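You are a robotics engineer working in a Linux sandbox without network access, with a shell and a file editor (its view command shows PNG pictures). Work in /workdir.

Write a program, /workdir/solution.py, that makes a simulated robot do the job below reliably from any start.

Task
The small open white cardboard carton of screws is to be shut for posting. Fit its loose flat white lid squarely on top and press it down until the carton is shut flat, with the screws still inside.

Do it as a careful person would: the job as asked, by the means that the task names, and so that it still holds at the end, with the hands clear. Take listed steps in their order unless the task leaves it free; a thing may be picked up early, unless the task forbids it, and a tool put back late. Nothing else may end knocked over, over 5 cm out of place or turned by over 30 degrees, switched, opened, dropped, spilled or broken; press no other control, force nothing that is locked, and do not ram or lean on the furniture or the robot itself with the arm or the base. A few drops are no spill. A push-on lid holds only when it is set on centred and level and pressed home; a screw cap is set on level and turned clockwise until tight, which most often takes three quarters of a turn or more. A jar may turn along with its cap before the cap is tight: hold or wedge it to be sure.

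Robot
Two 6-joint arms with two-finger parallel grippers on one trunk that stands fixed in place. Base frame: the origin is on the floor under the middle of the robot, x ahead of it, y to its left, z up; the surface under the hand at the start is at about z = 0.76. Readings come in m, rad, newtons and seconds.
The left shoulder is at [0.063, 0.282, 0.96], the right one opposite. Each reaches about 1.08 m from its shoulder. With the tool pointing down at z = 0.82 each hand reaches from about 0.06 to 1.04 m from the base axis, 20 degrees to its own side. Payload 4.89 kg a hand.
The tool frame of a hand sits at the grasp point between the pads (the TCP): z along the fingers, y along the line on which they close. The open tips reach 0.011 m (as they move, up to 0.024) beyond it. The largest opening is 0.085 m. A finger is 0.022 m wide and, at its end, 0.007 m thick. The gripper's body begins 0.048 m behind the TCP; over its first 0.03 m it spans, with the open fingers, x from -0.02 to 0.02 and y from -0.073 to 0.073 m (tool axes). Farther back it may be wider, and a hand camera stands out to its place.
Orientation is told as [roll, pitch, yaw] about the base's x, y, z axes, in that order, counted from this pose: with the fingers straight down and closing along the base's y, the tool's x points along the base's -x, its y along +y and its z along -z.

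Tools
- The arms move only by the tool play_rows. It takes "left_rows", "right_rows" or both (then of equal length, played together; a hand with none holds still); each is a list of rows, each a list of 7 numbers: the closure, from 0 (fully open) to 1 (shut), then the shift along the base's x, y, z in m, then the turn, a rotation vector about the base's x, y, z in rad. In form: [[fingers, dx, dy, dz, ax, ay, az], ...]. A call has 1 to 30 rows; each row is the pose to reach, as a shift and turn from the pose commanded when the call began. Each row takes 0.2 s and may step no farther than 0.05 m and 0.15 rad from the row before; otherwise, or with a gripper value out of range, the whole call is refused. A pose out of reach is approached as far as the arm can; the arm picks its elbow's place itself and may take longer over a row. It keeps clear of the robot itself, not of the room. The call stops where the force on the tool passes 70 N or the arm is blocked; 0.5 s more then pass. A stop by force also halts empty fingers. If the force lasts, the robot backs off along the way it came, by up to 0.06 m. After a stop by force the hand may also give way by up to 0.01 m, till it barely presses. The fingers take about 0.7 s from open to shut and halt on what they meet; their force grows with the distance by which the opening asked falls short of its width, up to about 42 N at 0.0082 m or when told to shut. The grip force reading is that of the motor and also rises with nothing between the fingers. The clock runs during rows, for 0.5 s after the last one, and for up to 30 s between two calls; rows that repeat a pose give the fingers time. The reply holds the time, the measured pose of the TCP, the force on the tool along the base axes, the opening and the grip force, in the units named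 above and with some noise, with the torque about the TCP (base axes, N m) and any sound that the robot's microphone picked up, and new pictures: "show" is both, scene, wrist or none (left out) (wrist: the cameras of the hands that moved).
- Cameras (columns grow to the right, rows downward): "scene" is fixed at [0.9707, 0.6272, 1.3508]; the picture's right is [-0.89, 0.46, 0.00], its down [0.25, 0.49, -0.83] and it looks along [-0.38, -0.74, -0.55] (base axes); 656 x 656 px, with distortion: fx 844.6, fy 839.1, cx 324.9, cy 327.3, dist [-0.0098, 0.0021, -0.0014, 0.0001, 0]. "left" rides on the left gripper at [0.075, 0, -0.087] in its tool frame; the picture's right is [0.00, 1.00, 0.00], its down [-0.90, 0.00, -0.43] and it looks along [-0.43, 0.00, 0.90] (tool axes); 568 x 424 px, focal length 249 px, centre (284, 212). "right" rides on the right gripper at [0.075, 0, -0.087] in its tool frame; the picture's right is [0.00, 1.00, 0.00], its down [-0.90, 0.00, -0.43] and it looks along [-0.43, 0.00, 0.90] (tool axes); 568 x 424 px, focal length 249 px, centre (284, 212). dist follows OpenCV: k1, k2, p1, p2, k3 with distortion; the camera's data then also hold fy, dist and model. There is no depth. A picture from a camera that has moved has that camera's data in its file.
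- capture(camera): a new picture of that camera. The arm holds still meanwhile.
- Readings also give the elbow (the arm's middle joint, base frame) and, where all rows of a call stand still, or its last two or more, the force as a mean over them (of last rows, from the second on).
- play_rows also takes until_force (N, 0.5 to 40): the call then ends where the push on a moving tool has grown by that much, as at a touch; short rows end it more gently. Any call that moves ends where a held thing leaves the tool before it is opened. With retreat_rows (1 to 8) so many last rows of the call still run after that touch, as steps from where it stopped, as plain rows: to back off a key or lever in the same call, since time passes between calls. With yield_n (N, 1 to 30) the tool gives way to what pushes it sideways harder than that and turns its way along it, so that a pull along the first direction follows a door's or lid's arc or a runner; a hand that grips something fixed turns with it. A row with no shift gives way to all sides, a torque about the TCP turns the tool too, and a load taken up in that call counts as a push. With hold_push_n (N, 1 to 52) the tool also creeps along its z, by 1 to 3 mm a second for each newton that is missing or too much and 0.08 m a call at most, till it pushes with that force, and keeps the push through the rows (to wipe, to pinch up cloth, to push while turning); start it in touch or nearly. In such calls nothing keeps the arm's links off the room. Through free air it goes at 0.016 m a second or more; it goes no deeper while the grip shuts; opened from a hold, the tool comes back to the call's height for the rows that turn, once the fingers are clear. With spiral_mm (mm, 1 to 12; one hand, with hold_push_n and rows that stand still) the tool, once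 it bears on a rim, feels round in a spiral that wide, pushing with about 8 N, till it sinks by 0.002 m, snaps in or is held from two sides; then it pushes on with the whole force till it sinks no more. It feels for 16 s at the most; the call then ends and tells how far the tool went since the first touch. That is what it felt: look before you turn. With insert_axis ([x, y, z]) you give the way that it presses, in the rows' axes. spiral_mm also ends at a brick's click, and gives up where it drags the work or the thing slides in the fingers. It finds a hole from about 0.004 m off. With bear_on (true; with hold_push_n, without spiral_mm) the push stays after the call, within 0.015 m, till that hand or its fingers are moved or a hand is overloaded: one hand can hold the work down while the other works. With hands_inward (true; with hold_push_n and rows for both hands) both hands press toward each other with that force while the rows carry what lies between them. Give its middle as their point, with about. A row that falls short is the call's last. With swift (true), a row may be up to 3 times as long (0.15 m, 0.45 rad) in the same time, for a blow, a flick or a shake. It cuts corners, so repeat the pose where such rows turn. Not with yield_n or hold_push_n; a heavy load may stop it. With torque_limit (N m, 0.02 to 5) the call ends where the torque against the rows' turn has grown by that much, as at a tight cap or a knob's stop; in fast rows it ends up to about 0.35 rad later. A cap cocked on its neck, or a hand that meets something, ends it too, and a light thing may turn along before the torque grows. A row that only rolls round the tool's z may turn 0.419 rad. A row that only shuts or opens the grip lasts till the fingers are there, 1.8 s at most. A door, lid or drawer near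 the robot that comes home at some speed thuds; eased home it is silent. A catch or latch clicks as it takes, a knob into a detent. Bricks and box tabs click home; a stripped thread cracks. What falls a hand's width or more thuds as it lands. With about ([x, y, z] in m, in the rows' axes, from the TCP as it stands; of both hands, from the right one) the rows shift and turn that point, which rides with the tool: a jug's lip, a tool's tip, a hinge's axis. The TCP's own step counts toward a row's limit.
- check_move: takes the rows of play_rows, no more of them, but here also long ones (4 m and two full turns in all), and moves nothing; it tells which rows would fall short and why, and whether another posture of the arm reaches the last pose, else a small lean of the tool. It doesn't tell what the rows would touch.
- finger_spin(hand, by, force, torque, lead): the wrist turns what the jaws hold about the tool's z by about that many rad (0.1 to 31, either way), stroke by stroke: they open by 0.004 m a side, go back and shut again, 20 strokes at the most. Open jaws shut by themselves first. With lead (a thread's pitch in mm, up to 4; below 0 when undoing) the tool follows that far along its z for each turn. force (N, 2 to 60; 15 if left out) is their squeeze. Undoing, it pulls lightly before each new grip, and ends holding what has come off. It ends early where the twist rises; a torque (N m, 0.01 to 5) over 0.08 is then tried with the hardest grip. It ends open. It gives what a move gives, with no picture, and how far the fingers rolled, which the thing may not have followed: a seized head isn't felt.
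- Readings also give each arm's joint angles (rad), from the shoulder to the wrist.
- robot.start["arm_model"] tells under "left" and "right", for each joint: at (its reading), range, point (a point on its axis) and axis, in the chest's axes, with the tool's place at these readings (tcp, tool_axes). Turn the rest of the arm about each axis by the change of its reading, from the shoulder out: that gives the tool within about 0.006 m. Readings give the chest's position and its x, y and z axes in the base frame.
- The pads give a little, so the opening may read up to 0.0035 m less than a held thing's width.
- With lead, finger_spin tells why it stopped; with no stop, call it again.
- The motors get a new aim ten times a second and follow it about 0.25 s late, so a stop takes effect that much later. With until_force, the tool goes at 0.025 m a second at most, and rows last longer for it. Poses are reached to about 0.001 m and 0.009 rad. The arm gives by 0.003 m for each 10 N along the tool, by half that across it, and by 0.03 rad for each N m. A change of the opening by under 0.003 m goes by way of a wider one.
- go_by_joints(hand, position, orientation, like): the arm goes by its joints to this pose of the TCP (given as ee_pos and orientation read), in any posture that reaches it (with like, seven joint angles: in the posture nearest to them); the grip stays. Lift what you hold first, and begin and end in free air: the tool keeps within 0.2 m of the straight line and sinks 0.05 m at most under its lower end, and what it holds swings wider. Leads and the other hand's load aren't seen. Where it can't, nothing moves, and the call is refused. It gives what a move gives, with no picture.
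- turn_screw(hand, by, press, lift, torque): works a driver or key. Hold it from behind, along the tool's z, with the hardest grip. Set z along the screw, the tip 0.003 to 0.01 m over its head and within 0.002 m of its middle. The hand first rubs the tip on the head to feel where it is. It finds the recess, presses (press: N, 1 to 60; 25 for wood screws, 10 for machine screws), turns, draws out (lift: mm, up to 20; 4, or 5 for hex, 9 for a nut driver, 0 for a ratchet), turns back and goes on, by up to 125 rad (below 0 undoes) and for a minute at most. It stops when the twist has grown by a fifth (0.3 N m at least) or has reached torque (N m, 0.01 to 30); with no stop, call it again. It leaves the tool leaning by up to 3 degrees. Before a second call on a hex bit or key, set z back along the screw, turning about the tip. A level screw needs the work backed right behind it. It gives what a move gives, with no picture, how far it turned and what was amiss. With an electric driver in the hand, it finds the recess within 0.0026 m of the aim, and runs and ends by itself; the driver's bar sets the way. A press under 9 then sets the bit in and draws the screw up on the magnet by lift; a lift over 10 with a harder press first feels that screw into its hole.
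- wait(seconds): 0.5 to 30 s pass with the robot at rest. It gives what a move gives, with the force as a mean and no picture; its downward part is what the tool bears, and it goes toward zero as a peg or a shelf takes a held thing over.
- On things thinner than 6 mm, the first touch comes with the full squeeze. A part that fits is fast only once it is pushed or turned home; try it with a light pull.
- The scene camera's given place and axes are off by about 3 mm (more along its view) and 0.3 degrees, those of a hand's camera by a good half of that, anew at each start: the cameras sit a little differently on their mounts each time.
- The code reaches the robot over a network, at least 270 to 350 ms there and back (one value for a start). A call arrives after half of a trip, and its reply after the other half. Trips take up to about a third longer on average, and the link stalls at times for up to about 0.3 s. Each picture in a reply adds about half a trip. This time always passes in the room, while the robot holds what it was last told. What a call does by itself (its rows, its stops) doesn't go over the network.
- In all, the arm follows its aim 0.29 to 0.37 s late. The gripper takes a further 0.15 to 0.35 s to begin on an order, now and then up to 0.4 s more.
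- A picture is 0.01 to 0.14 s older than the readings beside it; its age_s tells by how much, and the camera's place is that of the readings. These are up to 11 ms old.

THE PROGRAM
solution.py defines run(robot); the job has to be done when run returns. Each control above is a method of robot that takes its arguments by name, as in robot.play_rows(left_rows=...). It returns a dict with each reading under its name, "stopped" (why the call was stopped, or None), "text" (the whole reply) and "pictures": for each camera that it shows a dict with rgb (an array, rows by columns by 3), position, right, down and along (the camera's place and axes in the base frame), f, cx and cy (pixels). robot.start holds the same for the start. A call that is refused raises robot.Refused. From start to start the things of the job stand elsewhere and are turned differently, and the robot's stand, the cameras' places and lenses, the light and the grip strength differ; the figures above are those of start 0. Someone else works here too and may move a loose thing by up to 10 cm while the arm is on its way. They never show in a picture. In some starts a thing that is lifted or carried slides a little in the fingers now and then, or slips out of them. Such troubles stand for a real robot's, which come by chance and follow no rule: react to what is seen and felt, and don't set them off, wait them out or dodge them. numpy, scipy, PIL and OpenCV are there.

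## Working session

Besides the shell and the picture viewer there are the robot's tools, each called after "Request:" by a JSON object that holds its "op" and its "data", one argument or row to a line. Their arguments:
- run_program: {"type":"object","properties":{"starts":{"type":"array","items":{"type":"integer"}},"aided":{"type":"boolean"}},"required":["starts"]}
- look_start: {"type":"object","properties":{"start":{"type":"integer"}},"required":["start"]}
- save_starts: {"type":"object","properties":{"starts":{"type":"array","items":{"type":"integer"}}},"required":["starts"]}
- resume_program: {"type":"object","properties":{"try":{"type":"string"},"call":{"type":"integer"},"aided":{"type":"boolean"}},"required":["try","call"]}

Start 0 reads:
t: 0.0
left_ee_pos: [0.6133, 0.2973, 1.0338]
left_orientation: [0.0, 0.0, 0.0]
left_force: [0.1, -0.5, -0.5]
left_wrist_torque: [-0.02, -0.02, 0.03]
left_width: 0.0852
left_grasp_force: 0.2
left_joint angles: [-0.021, 0.171, 0.0, 1.665, 1.836, 1.571, -0.021]
left_elbow: [0.1331, 0.4174, 1.3791]
right_ee_pos: [0.6408, -0.2632, 1.0302]
right_orientation: [0.0, 0.0, 0.0]
right_force: [-0.4, 0.0, 1.5]
right_wrist_torque: [-0.03, -0.02, -0.02]
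right_width: 0.0852
right_grasp_force: 0.0
right_joint angles: [0.04, 0.255, 0.0, 1.571, 1.826, 1.571, 0.04]
right_elbow: [0.1668, -0.4064, 1.369]
chest position: [0.0, 0.0002, 0.9598]
chest axes: [[1.0, -0.0002, 0.0], [0.0002, 1.0, 0.0], [0.0, 0.0, 1.0]]
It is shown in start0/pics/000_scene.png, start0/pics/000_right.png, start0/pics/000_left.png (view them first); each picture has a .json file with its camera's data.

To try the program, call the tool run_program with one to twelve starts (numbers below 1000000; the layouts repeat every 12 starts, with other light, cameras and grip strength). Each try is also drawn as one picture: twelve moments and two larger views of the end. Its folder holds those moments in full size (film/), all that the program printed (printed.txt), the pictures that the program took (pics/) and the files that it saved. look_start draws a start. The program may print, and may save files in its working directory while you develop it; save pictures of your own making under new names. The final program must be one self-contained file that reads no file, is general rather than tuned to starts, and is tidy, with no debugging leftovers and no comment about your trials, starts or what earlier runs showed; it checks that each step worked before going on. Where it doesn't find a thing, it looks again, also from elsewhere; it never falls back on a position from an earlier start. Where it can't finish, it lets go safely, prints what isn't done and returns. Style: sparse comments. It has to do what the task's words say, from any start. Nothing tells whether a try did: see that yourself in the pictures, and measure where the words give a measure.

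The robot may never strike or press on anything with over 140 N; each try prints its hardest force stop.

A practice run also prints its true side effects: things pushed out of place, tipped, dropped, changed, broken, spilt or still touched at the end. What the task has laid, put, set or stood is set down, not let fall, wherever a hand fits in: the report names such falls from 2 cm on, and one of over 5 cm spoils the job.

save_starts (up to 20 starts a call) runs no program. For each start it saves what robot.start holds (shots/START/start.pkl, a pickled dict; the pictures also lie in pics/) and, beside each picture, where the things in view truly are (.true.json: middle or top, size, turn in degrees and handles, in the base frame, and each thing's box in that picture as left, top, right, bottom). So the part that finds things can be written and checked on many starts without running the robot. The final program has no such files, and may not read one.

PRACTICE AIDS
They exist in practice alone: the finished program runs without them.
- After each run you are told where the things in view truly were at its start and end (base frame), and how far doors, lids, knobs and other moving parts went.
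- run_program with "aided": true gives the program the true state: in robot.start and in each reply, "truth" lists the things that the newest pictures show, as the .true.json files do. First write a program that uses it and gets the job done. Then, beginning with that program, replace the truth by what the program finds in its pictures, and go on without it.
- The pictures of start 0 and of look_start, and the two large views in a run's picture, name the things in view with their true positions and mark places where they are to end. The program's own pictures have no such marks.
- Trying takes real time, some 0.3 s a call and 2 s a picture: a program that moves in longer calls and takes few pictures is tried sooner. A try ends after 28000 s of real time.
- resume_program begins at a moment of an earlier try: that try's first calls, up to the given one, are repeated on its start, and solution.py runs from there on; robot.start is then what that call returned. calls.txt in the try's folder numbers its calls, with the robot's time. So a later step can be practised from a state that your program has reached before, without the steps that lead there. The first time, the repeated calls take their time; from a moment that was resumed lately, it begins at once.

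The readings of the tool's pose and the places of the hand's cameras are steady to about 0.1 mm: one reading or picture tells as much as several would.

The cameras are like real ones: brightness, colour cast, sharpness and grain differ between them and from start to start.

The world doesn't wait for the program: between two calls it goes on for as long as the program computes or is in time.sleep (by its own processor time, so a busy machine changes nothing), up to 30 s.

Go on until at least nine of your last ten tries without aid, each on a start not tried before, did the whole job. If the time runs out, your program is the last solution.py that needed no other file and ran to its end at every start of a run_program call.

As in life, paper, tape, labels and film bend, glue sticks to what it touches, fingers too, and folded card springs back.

View /workdir/start0/pics/000_scene.png

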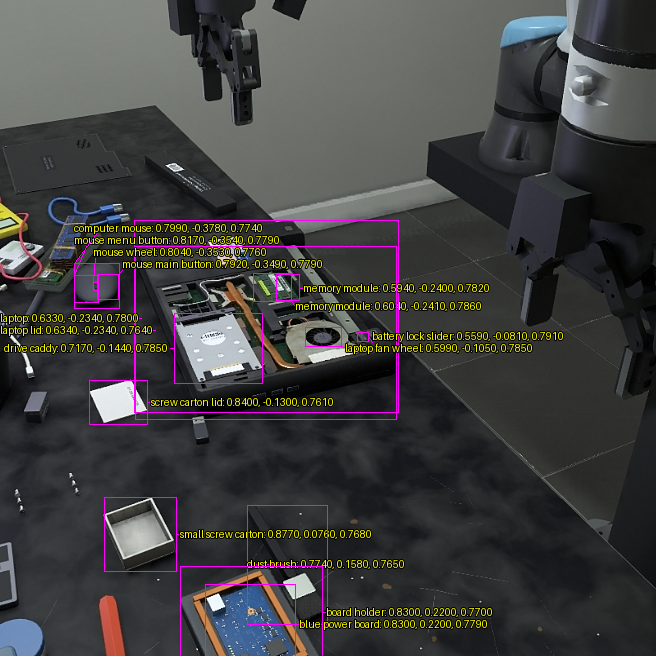

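View /workdir/start0/pics/000_right.png

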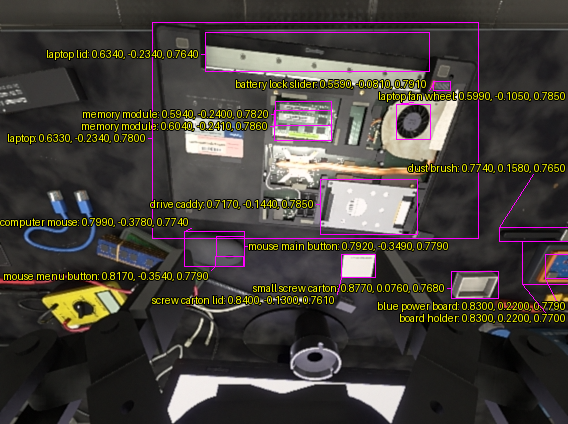

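View /workdir/start0/pics/000_left.png

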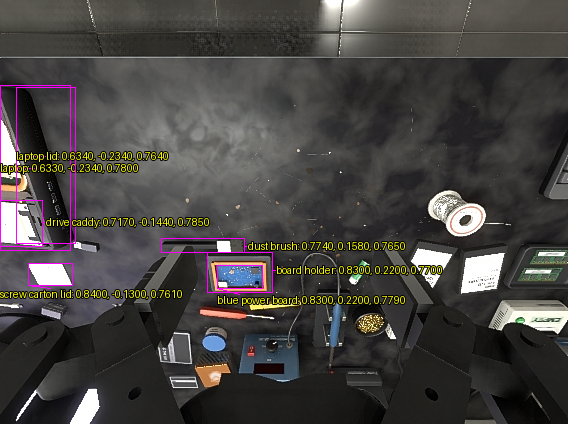

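```bash
cd /workdir; ls -laR . | head -50; for f in start0/pics/*.json; do echo $f; cat $f; echo; done; nproc; free -g; python3 -c "import cv2, scipy, numpy; print(cv2.__version__, scipy.__version__, numpy.__version__)"
```

```text
.:
total 16
drwxr-xr-x  4 agent agent 4096 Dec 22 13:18 .
drwxr-xr-x 22 root  root  4096 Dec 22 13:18 ..
drwxr-xr-x  2 agent agent 4096 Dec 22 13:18 pics
drwxr-xr-x  3 agent agent 4096 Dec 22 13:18 start0

./pics:
total 8
drwxr-xr-x 2 agent agent 4096 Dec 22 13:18 .
drwxr-xr-x 4 agent agent 4096 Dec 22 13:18 ..

./start0:
total 12
drwxr-xr-x 3 agent agent 4096 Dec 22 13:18 .
drwxr-xr-x 4 agent agent 4096 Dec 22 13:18 ..
drwxr-xr-x 2 agent agent 4096 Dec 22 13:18 pics

./start0/pics:
total 1208
drwxr-xr-x 2 agent agent   4096 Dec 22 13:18 .
drwxr-xr-x 3 agent agent   4096 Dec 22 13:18 ..
-rw-r--r-- 1 agent agent    192 Jan  1  1970 000_left.json
-rw-r--r-- 1 agent agent 326755 Jan  1  1970 000_left.png
-rw-r--r-- 1 agent agent    195 Jan  1  1970 000_right.json
-rw-r--r-- 1 agent agent 337518 Jan  1  1970 000_right.png
-rw-r--r-- 1 agent agent    277 Jan  1  1970 000_scene.json
-rw-r--r-- 1 agent agent 546350 Jan  1  1970 000_scene.png
start0/pics/000_left.json
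{"position": [0.538, 0.2977, 1.121], "right": [0.0007, 1.0, -0.0], "down": [0.9024, -0.0006, 0.4311], "along": [0.4311, -0.0004, -0.9024], "f": 248.7, "cx": 284.0, "cy": 212.0, "age_s": 0.022}
start0/pics/000_right.json
{"position": [0.5657, -0.2629, 1.1166], "right": [0.0011, 1.0, 0.0004], "down": [0.9024, -0.0012, 0.431], "along": [0.431, -0.0001, -0.9024], "f": 248.7, "cx": 284.0, "cy": 212.0, "age_s": 0.031}
start0/pics/000_scene.json
{"position": [0.9707, 0.6272, 1.3508], "right": [-0.8887, 0.4586, 0.0], "down": [0.2524, 0.4892, -0.8349], "along": [-0.3828, -0.7419, -0.5505], "f": 844.6, "cx": 324.9, "cy": 327.3, "fy": 839.1, "dist": [-0.0098, 0.0021, -0.0014, 0.0001, 0], "model": "radial", "age_s": 0.074}
2
               total        used        free      shared  buff/cache   available
Mem:               3           0           3           0           0           3
Swap:              0           0           0
4.12.0 1.16.1 2.3.5
```

Request:
{"op": "save_starts", "data": {
  "starts": [0,1,2,3,4,5,6,7,8,9,10,11,12,13,14,15,16,17,18,19]
}}

```text
shots/0: start.pkl, pics/000_scene.true.json, pics/000_right.true.json, pics/000_left.true.json
shots/1: start.pkl, pics/000_scene.true.json, pics/000_right.true.json, pics/000_left.true.json
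shots/2: start.pkl, pics/000_scene.true.json, pics/000_right.true.json, pics/000_left.true.json
shots/3: start.pkl, pics/000_scene.true.json, pics/000_right.true.json, pics/000_left.true.json
shots/4: start.pkl, pics/000_scene.true.json, pics/000_right.true.json, pics/000_left.true.json
shots/5: start.pkl, pics/000_scene.true.json, pics/000_right.true.json, pics/000_left.true.json
shots/6: start.pkl, pics/000_scene.true.json, pics/000_right.true.json, pics/000_left.true.json
shots/7: start.pkl, pics/000_scene.true.json, pics/000_right.true.json, pics/000_left.true.json
shots/8: start.pkl, pics/000_scene.true.json, pics/000_right.true.json, pics/000_left.true.json
shots/9: start.pkl, pics/000_scene.true.json, pics/000_right.true.json, pics/000_left.true.json
shots/10: start.pkl, pics/000_scene.true.json, pics/000_right.true.json, pics/000_left.true.json
shots/11: start.pkl, pics/000_scene.true.json, pics/000_right.true.json, pics/000_left.true.json
shots/12: start.pkl, pics/000_scene.true.json, pics/000_right.true.json, pics/000_left.true.json
shots/13: start.pkl, pics/000_scene.true.json, pics/000_right.true.json, pics/000_left.true.json
shots/14: start.pkl, pics/000_scene.true.json, pics/000_right.true.json, pics/000_left.true.json
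shots/15: start.pkl, pics/000_scene.true.json, pics/000_right.true.json, pics/000_left.true.json
shots/16: start.pkl, pics/000_scene.true.json, pics/000_right.true.json, pics/000_left.true.json
shots/17: start.pkl, pics/000_scene.true.json, pics/000_right.true.json, pics/000_left.true.json
shots/18: start.pkl, pics/000_scene.true.json, pics/000_right.true.json, pics/000_left.true.json
shots/19: start.pkl, pics/000_scene.true.json, pics/000_right.true.json, pics/000_left.true.json
```

```bash
cd /workdir; ls shots/0 shots/0/pics; cat shots/0/pics/000_scene.true.json; python3 -c "
import pickle
s=pickle.load(open('shots/0/start.pkl','rb'))
for k,v in s.items():
    if k=='pictures':
        for c,p in v.items(): print(c,{a:(b if a!='rgb' else b.shape) for a,b in p.items()})
    else: print(k,v)
"
```

```text
shots/0:
pics
start.pkl

shots/0/pics:
000_left.json
000_left.png
000_left.true.json
000_right.json
000_right.png
000_right.true.json
000_scene.json
000_scene.png
000_scene.true.json
{"time_s": 0.0, "things": [{"name": "small screw carton", "centre": [0.877, 0.076, 0.768], "size": [0.06, 0.046, 0.016], "yaw": -89.0, "tilt": 0, "foot_top_z": [0.76, 0.776], "box": [104, 497, 176, 571]}, {"name": "memory module", "centre": [0.604, -0.241, 0.786], "size": [0.068, 0.03, 0.003], "yaw": -96.0, "tilt": 0, "foot_top_z": [0.785, 0.788], "box": [253, 273, 291, 301]}, {"name": "laptop", "centre": [0.633, -0.234, 0.78], "size": [0.376, 0.238, 0.022], "yaw": -96.0, "tilt": 0, "foot_top_z": [0.769, 0.791], "box": [134, 220, 398, 412]}, {"name": "memory module", "centre": [0.594, -0.24, 0.782], "size": [0.068, 0.03, 0.003], "yaw": -96.0, "tilt": 0, "foot_top_z": [0.78, 0.783], "box": [276, 274, 299, 300]}, {"name": "laptop lid", "centre": [0.634, -0.234, 0.764], "handles": [[0.75, -0.246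, 0.765]], "moves": "turns", "axis": [0.1, 0.99, 0.0], "pivot": [0.52, -0.222, 0.771], "now": -0.0, "shut_open": [0.0, 130.0], "box": [135, 246, 396, 419]}, {"name": "drive caddy", "centre": [0.717, -0.144, 0.785], "size": [0.123, 0.071, 0.011], "yaw": -96.0, "tilt": 0, "foot_top_z": [0.78, 0.791], "box": [174, 313, 262, 383]}, {"name": "laptop fan wheel", "centre": [0.599, -0.105, 0.785], "moves": "turns", "axis": [0.0, 0.0, 1.0], "pivot": [0.599, -0.105, 0.784], "now": 0.0, "shut_open": [0.0, 360.0], "box": [305, 327, 341, 346]}, {"name": "mouse main button", "centre": [0.792, -0.349, 0.779], "moves": "slides", "axis": [0.0, 0.0, -1.0], "now": -0.0, "shut_open": [0.0, 0.001], "box": [97, 274, 118, 299]}, {"name": "battery lock slider", "centre": [0.559, -0.081, 0.791], "moves": "slides", "axis": [-0.1, -0.99, 0.0], "now": 0.0, "shut_open": [0.0, 0.003], "box": [357, 332, 368, 341]}, {"name": "mouse wheel", "centre": [0.804, -0.353, 0.776], "moves": "turns", "axis": [0.98, -0.2, 0.0], "pivot": [0.804, -0.353, 0.776], "now": 0.0, "shut_open": [0.0, 360.0], "box": [93, 282, 98, 290]}, {"name": "mouse menu button", "centre": [0.817, -0.354, 0.779], "moves": "slides", "axis": [0.0, 0.0, -1.0], "now": -0.0, "shut_open": [0.0, 0.001], "box": [74, 275, 98, 302]}, {"name": "computer mouse", "centre": [0.799, -0.378, 0.774], "size": [0.095, 0.058, 0.028], "yaw": -102.0, "tilt": 0, "foot_top_z": [0.76, 0.788], "box": [74, 263, 119, 308]}, {"name": "dust brush", "centre": [0.774, 0.158, 0.765], "size": [0.137, 0.022, 0.01], "yaw": 90.0, "tilt": 0, "foot_top_z": [0.76, 0.77], "box": [247, 505, 327, 624]}, {"name": "blue power board", "centre": [0.83, 0.22, 0.779], "size": [0.076, 0.046, 0.011], "yaw": -90.0, "tilt": 0, "foot_top_z": [0.774, 0.785], "box": [205, 584, 295, 659]}, {"name":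 "board holder", "centre": [0.83, 0.22, 0.77], "size": [0.11, 0.08, 0.02], "yaw": -90.0, "tilt": 0, "foot_top_z": [0.76, 0.78], "box": [180, 566, 322, 659]}, {"name": "screw carton lid", "centre": [0.84, -0.13, 0.761], "size": [0.062, 0.048, 0.002], "yaw": -90.0, "tilt": 0, "foot_top_z": [0.76, 0.762], "box": [89, 380, 147, 424]}]}stopped None
text t: 0.0
left_ee_pos: [0.6133, 0.2973, 1.0338]
left_orientation: [0.0, 0.0, 0.0]
left_force: [0.1, -0.5, -0.5]
left_wrist_torque: [-0.02, -0.02, 0.03]
left_width: 0.0852
left_grasp_force: 0.2
left_joint angles: [-0.021, 0.171, 0.0, 1.665, 1.836, 1.571, -0.021]
left_elbow: [0.1331, 0.4174, 1.3791]
right_ee_pos: [0.6408, -0.2632, 1.0302]
right_orientation: [0.0, 0.0, 0.0]
right_force: [-0.4, 0.0, 1.5]
right_wrist_torque: [-0.03, -0.02, -0.02]
right_width: 0.0852
right_grasp_force: 0.0
right_joint angles: [0.04, 0.255, 0.0, 1.571, 1.826, 1.571, 0.04]
right_elbow: [0.1668, -0.4064, 1.369]
chest position: [0.0, 0.0002, 0.9598]
chest axes: [[1.0, -0.0002, 0.0], [0.0002, 1.0, 0.0], [0.0, 0.0, 1.0]]
t 0.0
left_ee_pos [0.6133, 0.2973, 1.0338]
left_orientation [0.0, 0.0, 0.0]
left_force [0.1, -0.5, -0.5]
left_wrist_torque [-0.02, -0.02, 0.03]
left_width 0.0852
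left_grasp_force 0.2
left_joint angles [-0.021, 0.171, 0.0, 1.665, 1.836, 1.571, -0.021]
left_elbow [0.1331, 0.4174, 1.3791]
right_ee_pos [0.6408, -0.2632, 1.0302]
right_orientation [0.0, 0.0, 0.0]
right_force [-0.4, 0.0, 1.5]
right_wrist_torque [-0.03, -0.02, -0.02]
right_width 0.0852
right_grasp_force 0.0
right_joint angles [0.04, 0.255, 0.0, 1.571, 1.826, 1.571, 0.04]
right_elbow [0.1668, -0.4064, 1.369]
chest position [0.0, 0.0002, 0.9598]
chest axes [[1.0, -0.0002, 0.0], [0.0002, 1.0, 0.0], [0.0, 0.0, 1.0]]
scene {'position': array([0.9707, 0.6272, 1.3508]), 'right': array([-0.8887,  0.4586,  0.    ]), 'down': array([ 0.2524,  0.4892, -0.8349]), 'along': array([-0.3828, -0.7419, -0.5505]), 'f': 844.6, 'cx': 324.9, 'cy': 327.3, 'fy': 839.1, 'dist': array([-0.0098,  0.0021, -0.0014,  0.0001,  0.    ]), 'model': 'radial', 'age_s': 0.074, 'rgb': (656, 656, 3)}
right {'position': array([ 0.5657, -0.2629,  1.1166]), 'right': array([1.1e-03, 1.0e+00, 4.0e-04]), 'down': array([ 0.9024, -0.0012,  0.431 ]), 'along': array([ 4.310e-01, -1.000e-04, -9.024e-01]), 'f': 248.7, 'cx': 284.0, 'cy': 212.0, 'age_s': 0.031, 'rgb': (424, 568, 3)}
left {'position': array([0.538 , 0.2977, 1.121 ]), 'right': array([ 7.e-04,  1.e+00, -0.e+00]), 'down': array([ 9.024e-01, -6.000e-04,  4.311e-01]), 'along': array([ 4.311e-01, -4.000e-04, -9.024e-01]), 'f': 248.7, 'cx': 284.0, 'cy': 212.0, 'age_s': 0.022, 'rgb': (424, 568, 3)}
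arm_model {'left': {'at': [-0.02112, 0.17104, 0.0, 1.66539, 1.83678, 1.57045, -0.02112], 'range': [[-2.96706, 2.96706], [-1.65806, 1.95477], [0.0, 0.0], [0.03491, 2.86234], [-1.15192, 4.76475], [-2.96706, 2.96706], [-3.05433, 3.05433]], 'point': [[0.06, 0.42, 0.0], [0.0629, 0.282, 0.0], [0.0629, 0.282, 0.0], [0.1325, 0.4145, 0.4188], [0.5106, 0.4225, 0.3158], [0.5133, 0.2956, 0.3158], [0.6133, 0.2977, 0.2159]], 'axis': [[0.0, 0.0, -1.0], [-0.0212, 0.9998, 0.0], [0.0, 0.0, 0.0], [-0.0212, 0.9998, 0.0], [0.0212, -0.9998, 0.0], [0.9998, 0.0212, 0.0003], [-0.0003, 0.0003, 1.0]], 'slides': [False, False, False, False, False, False, False], 'tcp': [0.6134, 0.2976, 0.0738], 'tool_axes': [[-1.0, 0.0, -0.0003], [0.0, 1.0, -0.0003], [0.0003, -0.0003, -1.0]]}, 'right': {'at': [0.03962, 0.25534, 0.0, 1.57097, 1.82631, 1.5708, 0.03979], 'range': [[-2.96706, 2.96706], [-1.65806, 1.95477], [0.0, 0.0], [0.03491, 2.86234], [-1.15192, 4.76475], [-2.96706, 2.96706], [-3.05433, 3.05433]], 'point': [[0.06, -0.42, 0.0], [0.0545, -0.2821, 0.0], [0.0545, -0.2821, 0.0], [0.167, -0.4088, 0.4112], [0.546, -0.3938, 0.3121], [0.541, -0.2669, 0.3121], [0.6409, -0.2629, 0.2121]], 'axis': [[0.0, 0.0, 1.0], [-0.0395, 0.9992, 0.0], [0.0, 0.0, 0.0], [-0.0395, 0.9992, 0.0], [0.0395, -0.9992, 0.0], [-0.9992, -0.0395, 0.0], [0.0, -0.0001, -1.0]], 'slides': [False, False, False, False, False, False, False], 'tcp': [0.6409, -0.2629, 0.0701], 'tool_axes': [[-1.0, 0.0002, 0.0], [0.0002, 1.0, -0.0001], [0.0, -0.0001, -1.0]]}}
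```

```bash
cd /workdir; python3 -c "
import json,pickle
for i in range(20):
    s=pickle.load(open(f'shots/{i}/start.pkl','rb'))
    print(i, s['left_ee_pos'], s['right_ee_pos'], s['chest position'], s['pictures']['scene']['position'])
    seen={}
    for c in ['scene','left','right']:
        d=json.load(open(f'shots/{i}/pics/000_{c}.true.json'))
        for t in (d if isinstance(d,list) else d.get('things',d)):
            if 'carton' in t['name']:
                seen.setdefault(t['name'],[t,[]])[1].append(c)
    for n,(t,c) in seen.items(): print('   ',{k:v for k,v in t.items() if k!='box'},c)
"
```

```text
0 [0.6133, 0.2973, 1.0338] [0.6408, -0.2632, 1.0302] [0.0, 0.0002, 0.9598] [0.9707 0.6272 1.3508]
    {'name': 'small screw carton', 'centre': [0.877, 0.076, 0.768], 'size': [0.06, 0.046, 0.016], 'yaw': -89.0, 'tilt': 0, 'foot_top_z': [0.76, 0.776]} ['scene', 'left', 'right']
    {'name': 'screw carton lid', 'centre': [0.84, -0.13, 0.761], 'size': [0.062, 0.048, 0.002], 'yaw': -90.0, 'tilt': 0, 'foot_top_z': [0.76, 0.762]} ['scene', 'left', 'right']
1 [0.5372, 0.1605, 1.0581] [0.5973, -0.2392, 1.0606] [0.0, -0.0001, 0.9599] [ 0.851  -0.7421  1.3208]
    {'name': 'small screw carton', 'centre': [1.038, 0.028, 0.768], 'size': [0.06, 0.046, 0.016], 'yaw': -3.0, 'tilt': 0, 'foot_top_z': [0.76, 0.776]} ['scene', 'left', 'right']
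2 [0.6415, 0.2496, 1.0394] [0.5847, -0.1779, 1.0598] [0.0001, 0.0, 0.9599] [ 1.1384 -0.0462  1.3952]
    {'name': 'small screw carton', 'centre': [0.7, 0.095, 0.768], 'size': [0.06, 0.046, 0.016], 'yaw': -10.0, 'tilt': 0, 'foot_top_z': [0.76, 0.776]} ['scene', 'left', 'right']
3 [0.6282, 0.2566, 1.0263] [0.677, -0.3022, 1.057] [0.0001, -0.0, 0.9599] [ 1.1234 -0.19    1.5108]
    {'name': 'small screw carton', 'centre': [0.782, 0.068, 0.768], 'size': [0.06, 0.046, 0.016], 'yaw': -172.0, 'tilt': 0, 'foot_top_z': [0.76, 0.776]} ['scene', 'left', 'right']
4 [0.6476, 0.2986, 1.0209] [0.5276, -0.1893, 1.0384] [-0.0001, -0.0, 0.96] [0.3442 0.4044 1.508 ]
    {'name': 'small screw carton', 'centre': [0.671, 0.091, 0.768], 'size': [0.06, 0.046, 0.016], 'yaw': 22.0, 'tilt': 0, 'foot_top_z': [0.76, 0.776]} ['scene', 'left', 'right']
5 [0.5187, 0.3131, 1.0236] [0.6775, -0.1913, 1.0134] [-0.0001, 0.0001, 0.9597] [1.0184 1.0032 1.5143]
    {'name': 'small screw carton', 'centre': [0.924, 0.168, 0.768], 'size': [0.06, 0.046, 0.016], 'yaw': 107.0, 'tilt': 0, 'foot_top_z': [0.76, 0.776]} ['scene', 'left', 'right']
6 [0.5535, 0.2933, 1.0317] [0.662, -0.1941, 1.0538] [0.0001, -0.0001, 0.9601] [1.2047 0.0425 1.521 ]
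    {'name': 'small screw carton', 'centre': [0.871, 0.114, 0.768], 'size': [0.06, 0.046, 0.016], 'yaw': 97.0, 'tilt': 0, 'foot_top_z': [0.76, 0.776]} ['scene', 'left', 'right']
    {'name': 'screw carton lid', 'centre': [0.84, -0.08, 0.761], 'size': [0.062, 0.048, 0.002], 'yaw': -90.0, 'tilt': 0, 'foot_top_z': [0.76, 0.762]} ['scene', 'left', 'right']
7 [0.678, 0.2331, 1.013] [0.5483, -0.2778, 1.0557] [0.0, -0.0, 0.96] [1.0608 0.6224 1.3041]
    {'name': 'small screw carton', 'centre': [0.956, 0.036, 0.768], 'size': [0.06, 0.046, 0.016], 'yaw': -88.0, 'tilt': 0, 'foot_top_z': [0.76, 0.776]} ['scene', 'left', 'right']
8 [0.6956, 0.2742, 0.9749] [0.6149, -0.2621, 0.9728] [-0.0, -0.0, 0.96] [1.0075 0.4796 1.4463]
    {'name': 'small screw carton', 'centre': [0.868, 0.042, 0.768], 'size': [0.06, 0.046, 0.016], 'yaw': -140.0, 'tilt': 0, 'foot_top_z': [0.76, 0.776]} ['scene', 'left', 'right']
9 [0.6234, 0.3143, 0.9987] [0.5598, -0.271, 0.9746] [-0.0, -0.0001, 0.9601] [ 0.9633 -0.6298  1.2899]
    {'name': 'small screw carton', 'centre': [0.85, 0.062, 0.768], 'size': [0.06, 0.046, 0.016], 'yaw': -102.0, 'tilt': 0, 'foot_top_z': [0.76, 0.776]} ['scene', 'left', 'right']
10 [0.5235, 0.2002, 1.051] [0.6966, -0.3683, 0.9546] [-0.0, -0.0, 0.96] [0.9839 0.4847 1.55  ]
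    {'name': 'small screw carton', 'centre': [1.046, -0.029, 0.768], 'size': [0.06, 0.046, 0.016], 'yaw': 174.0, 'tilt': 0, 'foot_top_z': [0.76, 0.776]} ['scene', 'left', 'right']
11 [0.5877, 0.2554, 1.0602] [0.5193, -0.2929, 1.0089] [0.0002, -0.0, 0.9601] [0.9562 0.9513 1.5709]
    {'name': 'small screw carton', 'centre': [0.989, 0.028, 0.768], 'size': [0.06, 0.046, 0.016], 'yaw': 117.0, 'tilt': 0, 'foot_top_z': [0.76, 0.776]} ['scene', 'left', 'right']
12 [0.6087, 0.2099, 0.9537] [0.5438, -0.3006, 1.0151] [-0.0, 0.0001, 0.9603] [ 1.2322 -0.6403  1.7279]
    {'name': 'small screw carton', 'centre': [0.877, 0.076, 0.768], 'size': [0.06, 0.046, 0.016], 'yaw': -88.0, 'tilt': 0, 'foot_top_z': [0.76, 0.776]} ['scene', 'left', 'right']
13 [0.5362, 0.1633, 1.0422] [0.5874, -0.2061, 0.9578] [-0.0, -0.0002, 0.96] [1.2267 0.2177 1.5505]
    {'name': 'small screw carton', 'centre': [1.038, 0.028, 0.768], 'size': [0.06, 0.046, 0.016], 'yaw': -3.0, 'tilt': 0, 'foot_top_z': [0.76, 0.776]} ['scene', 'left', 'right']
    {'name': 'screw carton lid', 'centre': [0.84, -0.08, 0.761], 'size': [0.062, 0.048, 0.002], 'yaw': -90.0, 'tilt': 0, 'foot_top_z': [0.76, 0.762]} ['scene', 'left', 'right']
14 [0.6745, 0.2519, 0.9605] [0.5776, -0.2849, 0.9863] [-0.0, -0.0, 0.9601] [ 0.9165 -0.3212  1.5131]
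    {'name': 'small screw carton', 'centre': [0.7, 0.095, 0.768], 'size': [0.06, 0.046, 0.016], 'yaw': -10.0, 'tilt': 0, 'foot_top_z': [0.76, 0.776]} ['scene', 'left', 'right']
15 [0.7092, 0.2877, 1.0164] [0.5633, -0.2254, 1.0184] [0.0, 0.0001, 0.9601] [1.105  0.1608 1.5148]
    {'name': 'small screw carton', 'centre': [0.782, 0.068, 0.768], 'size': [0.06, 0.046, 0.016], 'yaw': -172.0, 'tilt': 0, 'foot_top_z': [0.76, 0.776]} ['scene', 'left', 'right']
16 [0.6657, 0.331, 1.0534] [0.5266, -0.1927, 1.0582] [-0.0, -0.0001, 0.9601] [1.0854 0.4837 1.3327]
    {'name': 'small screw carton', 'centre': [0.671, 0.091, 0.768], 'size': [0.06, 0.046, 0.016], 'yaw': 22.0, 'tilt': 0, 'foot_top_z': [0.76, 0.776]} ['scene', 'left', 'right']
17 [0.6786, 0.2745, 1.0019] [0.6274, -0.2658, 1.0196] [0.0, 0.0, 0.96] [ 1.0797 -0.3433  1.5382]
    {'name': 'small screw carton', 'centre': [0.924, 0.168, 0.768], 'size': [0.06, 0.046, 0.016], 'yaw': 107.0, 'tilt': 0, 'foot_top_z': [0.76, 0.776]} ['scene', 'left', 'right']
18 [0.7008, 0.3941, 1.0145] [0.6046, -0.1756, 1.0388] [0.0001, 0.0001, 0.96] [ 1.1411 -0.3031  1.4625]
    {'name': 'small screw carton', 'centre': [0.871, 0.114, 0.768], 'size': [0.06, 0.046, 0.016], 'yaw': 97.0, 'tilt': 0, 'foot_top_z': [0.76, 0.776]} ['scene', 'left', 'right']
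19 [0.5159, 0.2188, 1.0111] [0.5144, -0.2963, 1.0345] [-0.0001, 0.0, 0.9599] [1.1799 0.348  1.4931]
    {'name': 'small screw carton', 'centre': [0.956, 0.036, 0.768], 'size': [0.06, 0.046, 0.016], 'yaw': -88.0, 'tilt': 0, 'foot_top_z': [0.76, 0.776]} ['scene', 'left', 'right']
```

```bash
cd /workdir; python3 -c "
import json,pickle
for i in range(20):
    seen={}
    for c in ['scene','left','right']:
        d=json.load(open(f'shots/{i}/pics/000_{c}.true.json'))
        for t in d['things']:
                seen.setdefault(t['name'],[t,[]])[1].append(c)
    print(i, list(seen))
    for n,(t,c) in seen.items():
        if 'lid' in n and 'laptop' not in n: print('   ',{k:v for k,v in t.items() if k!='box'},c)
"
python3 -c "
from PIL import Image
for k in range(2):
    im=Image.new('RGB',(656*3,656*2))
    for j in range(6):
        im.paste(Image.open(f'shots/{k*6+j}/pics/000_scene.png'),(656*(j%3),656*(j//3)))
    im.save(f'/tmp/m{k}.png')
"
```

```text
0 ['small screw carton', 'memory module', 'laptop', 'laptop lid', 'drive caddy', 'laptop fan wheel', 'mouse main button', 'battery lock slider', 'mouse wheel', 'mouse menu button', 'computer mouse', 'dust brush', 'blue power board', 'board holder', 'screw carton lid']
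    {'name': 'battery lock slider', 'centre': [0.559, -0.081, 0.791], 'moves': 'slides', 'axis': [-0.1, -0.99, 0.0], 'now': 0.0, 'shut_open': [0.0, 0.003]} ['scene', 'left', 'right']
    {'name': 'screw carton lid', 'centre': [0.84, -0.13, 0.761], 'size': [0.062, 0.048, 0.002], 'yaw': -90.0, 'tilt': 0, 'foot_top_z': [0.76, 0.762]} ['scene', 'left', 'right']
1 ['small screw carton', 'memory module', 'laptop', 'laptop lid', 'battery lock slider', 'drive caddy', 'laptop fan wheel', 'mouse main button', 'mouse wheel', 'mouse menu button', 'computer mouse', 'dust brush', 'blue memory bundle', 'green memory bundle', 'card reader']
    {'name': 'battery lock slider', 'centre': [0.559, -0.031, 0.791], 'moves': 'slides', 'axis': [-0.1, -0.99, 0.0], 'now': 0.0, 'shut_open': [0.0, 0.003]} ['scene', 'left', 'right']
2 ['small screw carton', 'memory module', 'laptop', 'dust brush', 'laptop lid', 'drive caddy', 'blue power board', 'laptop fan wheel', 'board holder', 'battery lock slider', 'mouse main button', 'iron cord', 'mouse wheel', 'mouse menu button', 'cross screwdriver']
    {'name': 'battery lock slider', 'centre': [0.509, -0.031, 0.791], 'moves': 'slides', 'axis': [-0.1, -0.99, 0.0], 'now': 0.0, 'shut_open': [0.0, 0.003]} ['scene', 'left', 'right']
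3 ['small screw carton', 'dust brush', 'mouse main button', 'mouse wheel', 'mouse menu button', 'blue power board', 'computer mouse', 'board holder', 'laptop', 'blue memory bundle', 'memory module', 'green memory bundle', 'clear memory tray', 'laptop lid', 'cable test key']
4 ['small screw carton', 'memory module', 'laptop', 'dust brush', 'laptop lid', 'blue power board', 'board holder', 'laptop fan wheel', 'battery lock slider', 'drive caddy', 'iron cord', 'paste spreader', 'rechargeable cell', 'soldering iron', 'cross screwdriver']
    {'name': 'battery lock slider', 'centre': [0.509, -0.031, 0.791], 'moves': 'slides', 'axis': [-0.1, -0.99, 0.0], 'now': 0.0, 'shut_open': [0.0, 0.003]} ['scene', 'left', 'right']
5 ['small screw carton', 'laptop', 'memory module', 'laptop lid', 'mouse main button', 'drive caddy', 'mouse wheel', 'mouse menu button', 'computer mouse', 'laptop fan wheel', 'blue memory bundle', 'battery lock slider', 'green memory bundle', 'stylus', 'clear memory tray']
    {'name': 'battery lock slider', 'centre': [0.559, 0.019, 0.791], 'moves': 'slides', 'axis': [-0.1, -0.99, 0.0], 'now': 0.0, 'shut_open': [0.0, 0.003]} ['scene', 'left', 'right']
6 ['small screw carton', 'memory module', 'laptop', 'drive caddy', 'laptop lid', 'laptop fan wheel', 'mouse main button', 'battery lock slider', 'mouse wheel', 'mouse menu button', 'computer mouse', 'dust brush', 'screw carton lid', 'ashtray collar', 'card reader']
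    {'name': 'battery lock slider', 'centre': [0.559, -0.031, 0.791], 'moves': 'slides', 'axis': [-0.1, -0.99, 0.0], 'now': 0.0, 'shut_open': [0.0, 0.003]} ['scene', 'left', 'right']
    {'name': 'screw carton lid', 'centre': [0.84, -0.08, 0.761], 'size': [0.062, 0.048, 0.002], 'yaw': -90.0, 'tilt': 0, 'foot_top_z': [0.76, 0.762]} ['scene', 'left', 'right']
7 ['small screw carton', 'dust brush', 'blue power board', 'board holder', 'memory module', 'laptop', 'laptop lid', 'cross screwdriver', 'iron cord', 'paste spreader', 'card reader', 'mouse main button', 'soldering station switch', 'iron heat dial', 'drive caddy']
8 ['small screw carton', 'memory module', 'laptop', 'laptop lid', 'dust brush', 'blue power board', 'board holder', 'mouse main button', 'drive caddy', 'mouse wheel', 'laptop fan wheel', 'computer mouse', 'mouse menu button', 'iron cord', 'battery lock slider']
    {'name': 'battery lock slider', 'centre': [0.559, -0.031, 0.791], 'moves': 'slides', 'axis': [-0.1, -0.99, 0.0], 'now': 0.0, 'shut_open': [0.0, 0.003]} ['scene', 'left', 'right']
9 ['small screw carton', 'memory module', 'laptop', 'laptop lid', 'laptop fan wheel', 'dust brush', 'drive caddy', 'battery lock slider', 'mouse main button', 'blue power board', 'board holder', 'computer mouse', 'mouse menu button', 'iron cord', 'rechargeable cell']
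    {'name': 'battery lock slider', 'centre': [0.559, -0.031, 0.791], 'moves': 'slides', 'axis': [-0.1, -0.99, 0.0], 'now': 0.0, 'shut_open': [0.0, 0.003]} ['scene', 'left', 'right']
10 ['small screw carton', 'mouse main button', 'computer mouse', 'blue memory bundle', 'mouse wheel', 'mouse menu button', 'green memory bundle', 'clear memory tray', 'first network plug', 'laptop', 'cable test key', 'memory module', 'second network plug', 'cable tester', 'laptop lid']
11 ['small screw carton', 'memory module', 'laptop', 'laptop lid', 'mouse main button', 'dust brush', 'laptop fan wheel', 'drive caddy', 'computer mouse', 'mouse menu button', 'battery lock slider', 'blue power board', 'board holder', 'blue memory bundle', 'first network plug']
    {'name': 'battery lock slider', 'centre': [0.509, -0.031, 0.791], 'moves': 'slides', 'axis': [-0.1, -0.99, 0.0], 'now': 0.0, 'shut_open': [0.0, 0.003]} ['scene', 'left', 'right']
12 ['small screw carton', 'memory module', 'dust brush', 'laptop', 'laptop lid', 'blue power board', 'board holder', 'laptop fan wheel', 'battery lock slider', 'drive caddy', 'mouse main button', 'iron cord', 'card reader', 'mouse wheel', 'computer mouse']
    {'name': 'battery lock slider', 'centre': [0.559, -0.081, 0.791], 'moves': 'slides', 'axis': [-0.1, -0.99, 0.0], 'now': 0.0, 'shut_open': [0.0, 0.003]} ['scene', 'left', 'right']
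13 ['small screw carton', 'memory module', 'laptop', 'laptop lid', 'laptop fan wheel', 'drive caddy', 'battery lock slider', 'mouse main button', 'mouse wheel', 'computer mouse', 'mouse menu button', 'screw carton lid', 'card reader', 'blue memory bundle', 'green memory bundle']
    {'name': 'battery lock slider', 'centre': [0.559, -0.031, 0.791], 'moves': 'slides', 'axis': [-0.1, -0.99, 0.0], 'now': 0.0, 'shut_open': [0.0, 0.003]} ['scene', 'left', 'right']
    {'name': 'screw carton lid', 'centre': [0.84, -0.08, 0.761], 'size': [0.062, 0.048, 0.002], 'yaw': -90.0, 'tilt': 0, 'foot_top_z': [0.76, 0.762]} ['scene', 'left', 'right']
14 ['small screw carton', 'dust brush', 'blue power board', 'board holder', 'memory module', 'laptop', 'laptop lid', 'mouse main button', 'computer mouse', 'iron cord', 'cross screwdriver', 'mouse menu button', 'paste spreader', 'drive caddy', 'laptop fan wheel']
15 ['small screw carton', 'memory module', 'laptop', 'blue power board', 'laptop lid', 'board holder', 'dust brush', 'drive caddy', 'iron cord', 'laptop fan wheel', 'paste spreader', 'battery lock slider', 'cross screwdriver', 'mouse main button', 'soldering iron']
    {'name': 'battery lock slider', 'centre': [0.509, -0.031, 0.791], 'moves': 'slides', 'axis': [-0.1, -0.99, 0.0], 'now': 0.0, 'shut_open': [0.0, 0.003]} ['scene', 'left', 'right']
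16 ['small screw carton', 'memory module', 'laptop', 'laptop lid', 'blue power board', 'laptop fan wheel', 'battery lock slider', 'board holder', 'dust brush', 'drive caddy', 'iron cord', 'rechargeable cell', 'soldering iron', 'paste spreader']
    {'name': 'battery lock slider', 'centre': [0.509, -0.031, 0.791], 'moves': 'slides', 'axis': [-0.1, -0.99, 0.0], 'now': 0.0, 'shut_open': [0.0, 0.003]} ['scene', 'left', 'right']
17 ['small screw carton', 'dust brush', 'memory module', 'laptop', 'blue power board', 'board holder', 'laptop lid', 'mouse main button', 'mouse wheel', 'computer mouse', 'mouse menu button', 'blue memory bundle', 'green memory bundle', 'drive caddy', 'first network plug latch']
18 ['small screw carton', 'memory module', 'laptop', 'laptop lid', 'laptop fan wheel', 'drive caddy', 'battery lock slider', 'rechargeable cell', 'iron cord', 'blue power board', 'board holder', 'solder reel', 'soldering iron', 'dust brush']
    {'name': 'battery lock slider', 'centre': [0.559, -0.031, 0.791], 'moves': 'slides', 'axis': [-0.1, -0.99, 0.0], 'now': 0.0, 'shut_open': [0.0, 0.003]} ['scene', 'left', 'right']
19 ['small screw carton', 'memory module', 'laptop', 'laptop lid', 'dust brush', 'battery lock slider', 'mouse main button', 'laptop fan wheel', 'mouse wheel', 'drive caddy', 'computer mouse', 'blue power board', 'mouse menu button', 'board holder', 'blue memory bundle']
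    {'name': 'battery lock slider', 'centre': [0.509, -0.031, 0.791], 'moves': 'slides', 'axis': [-0.1, -0.99, 0.0], 'now': 0.0, 'shut_open': [0.0, 0.003]} ['scene', 'left', 'right']
```

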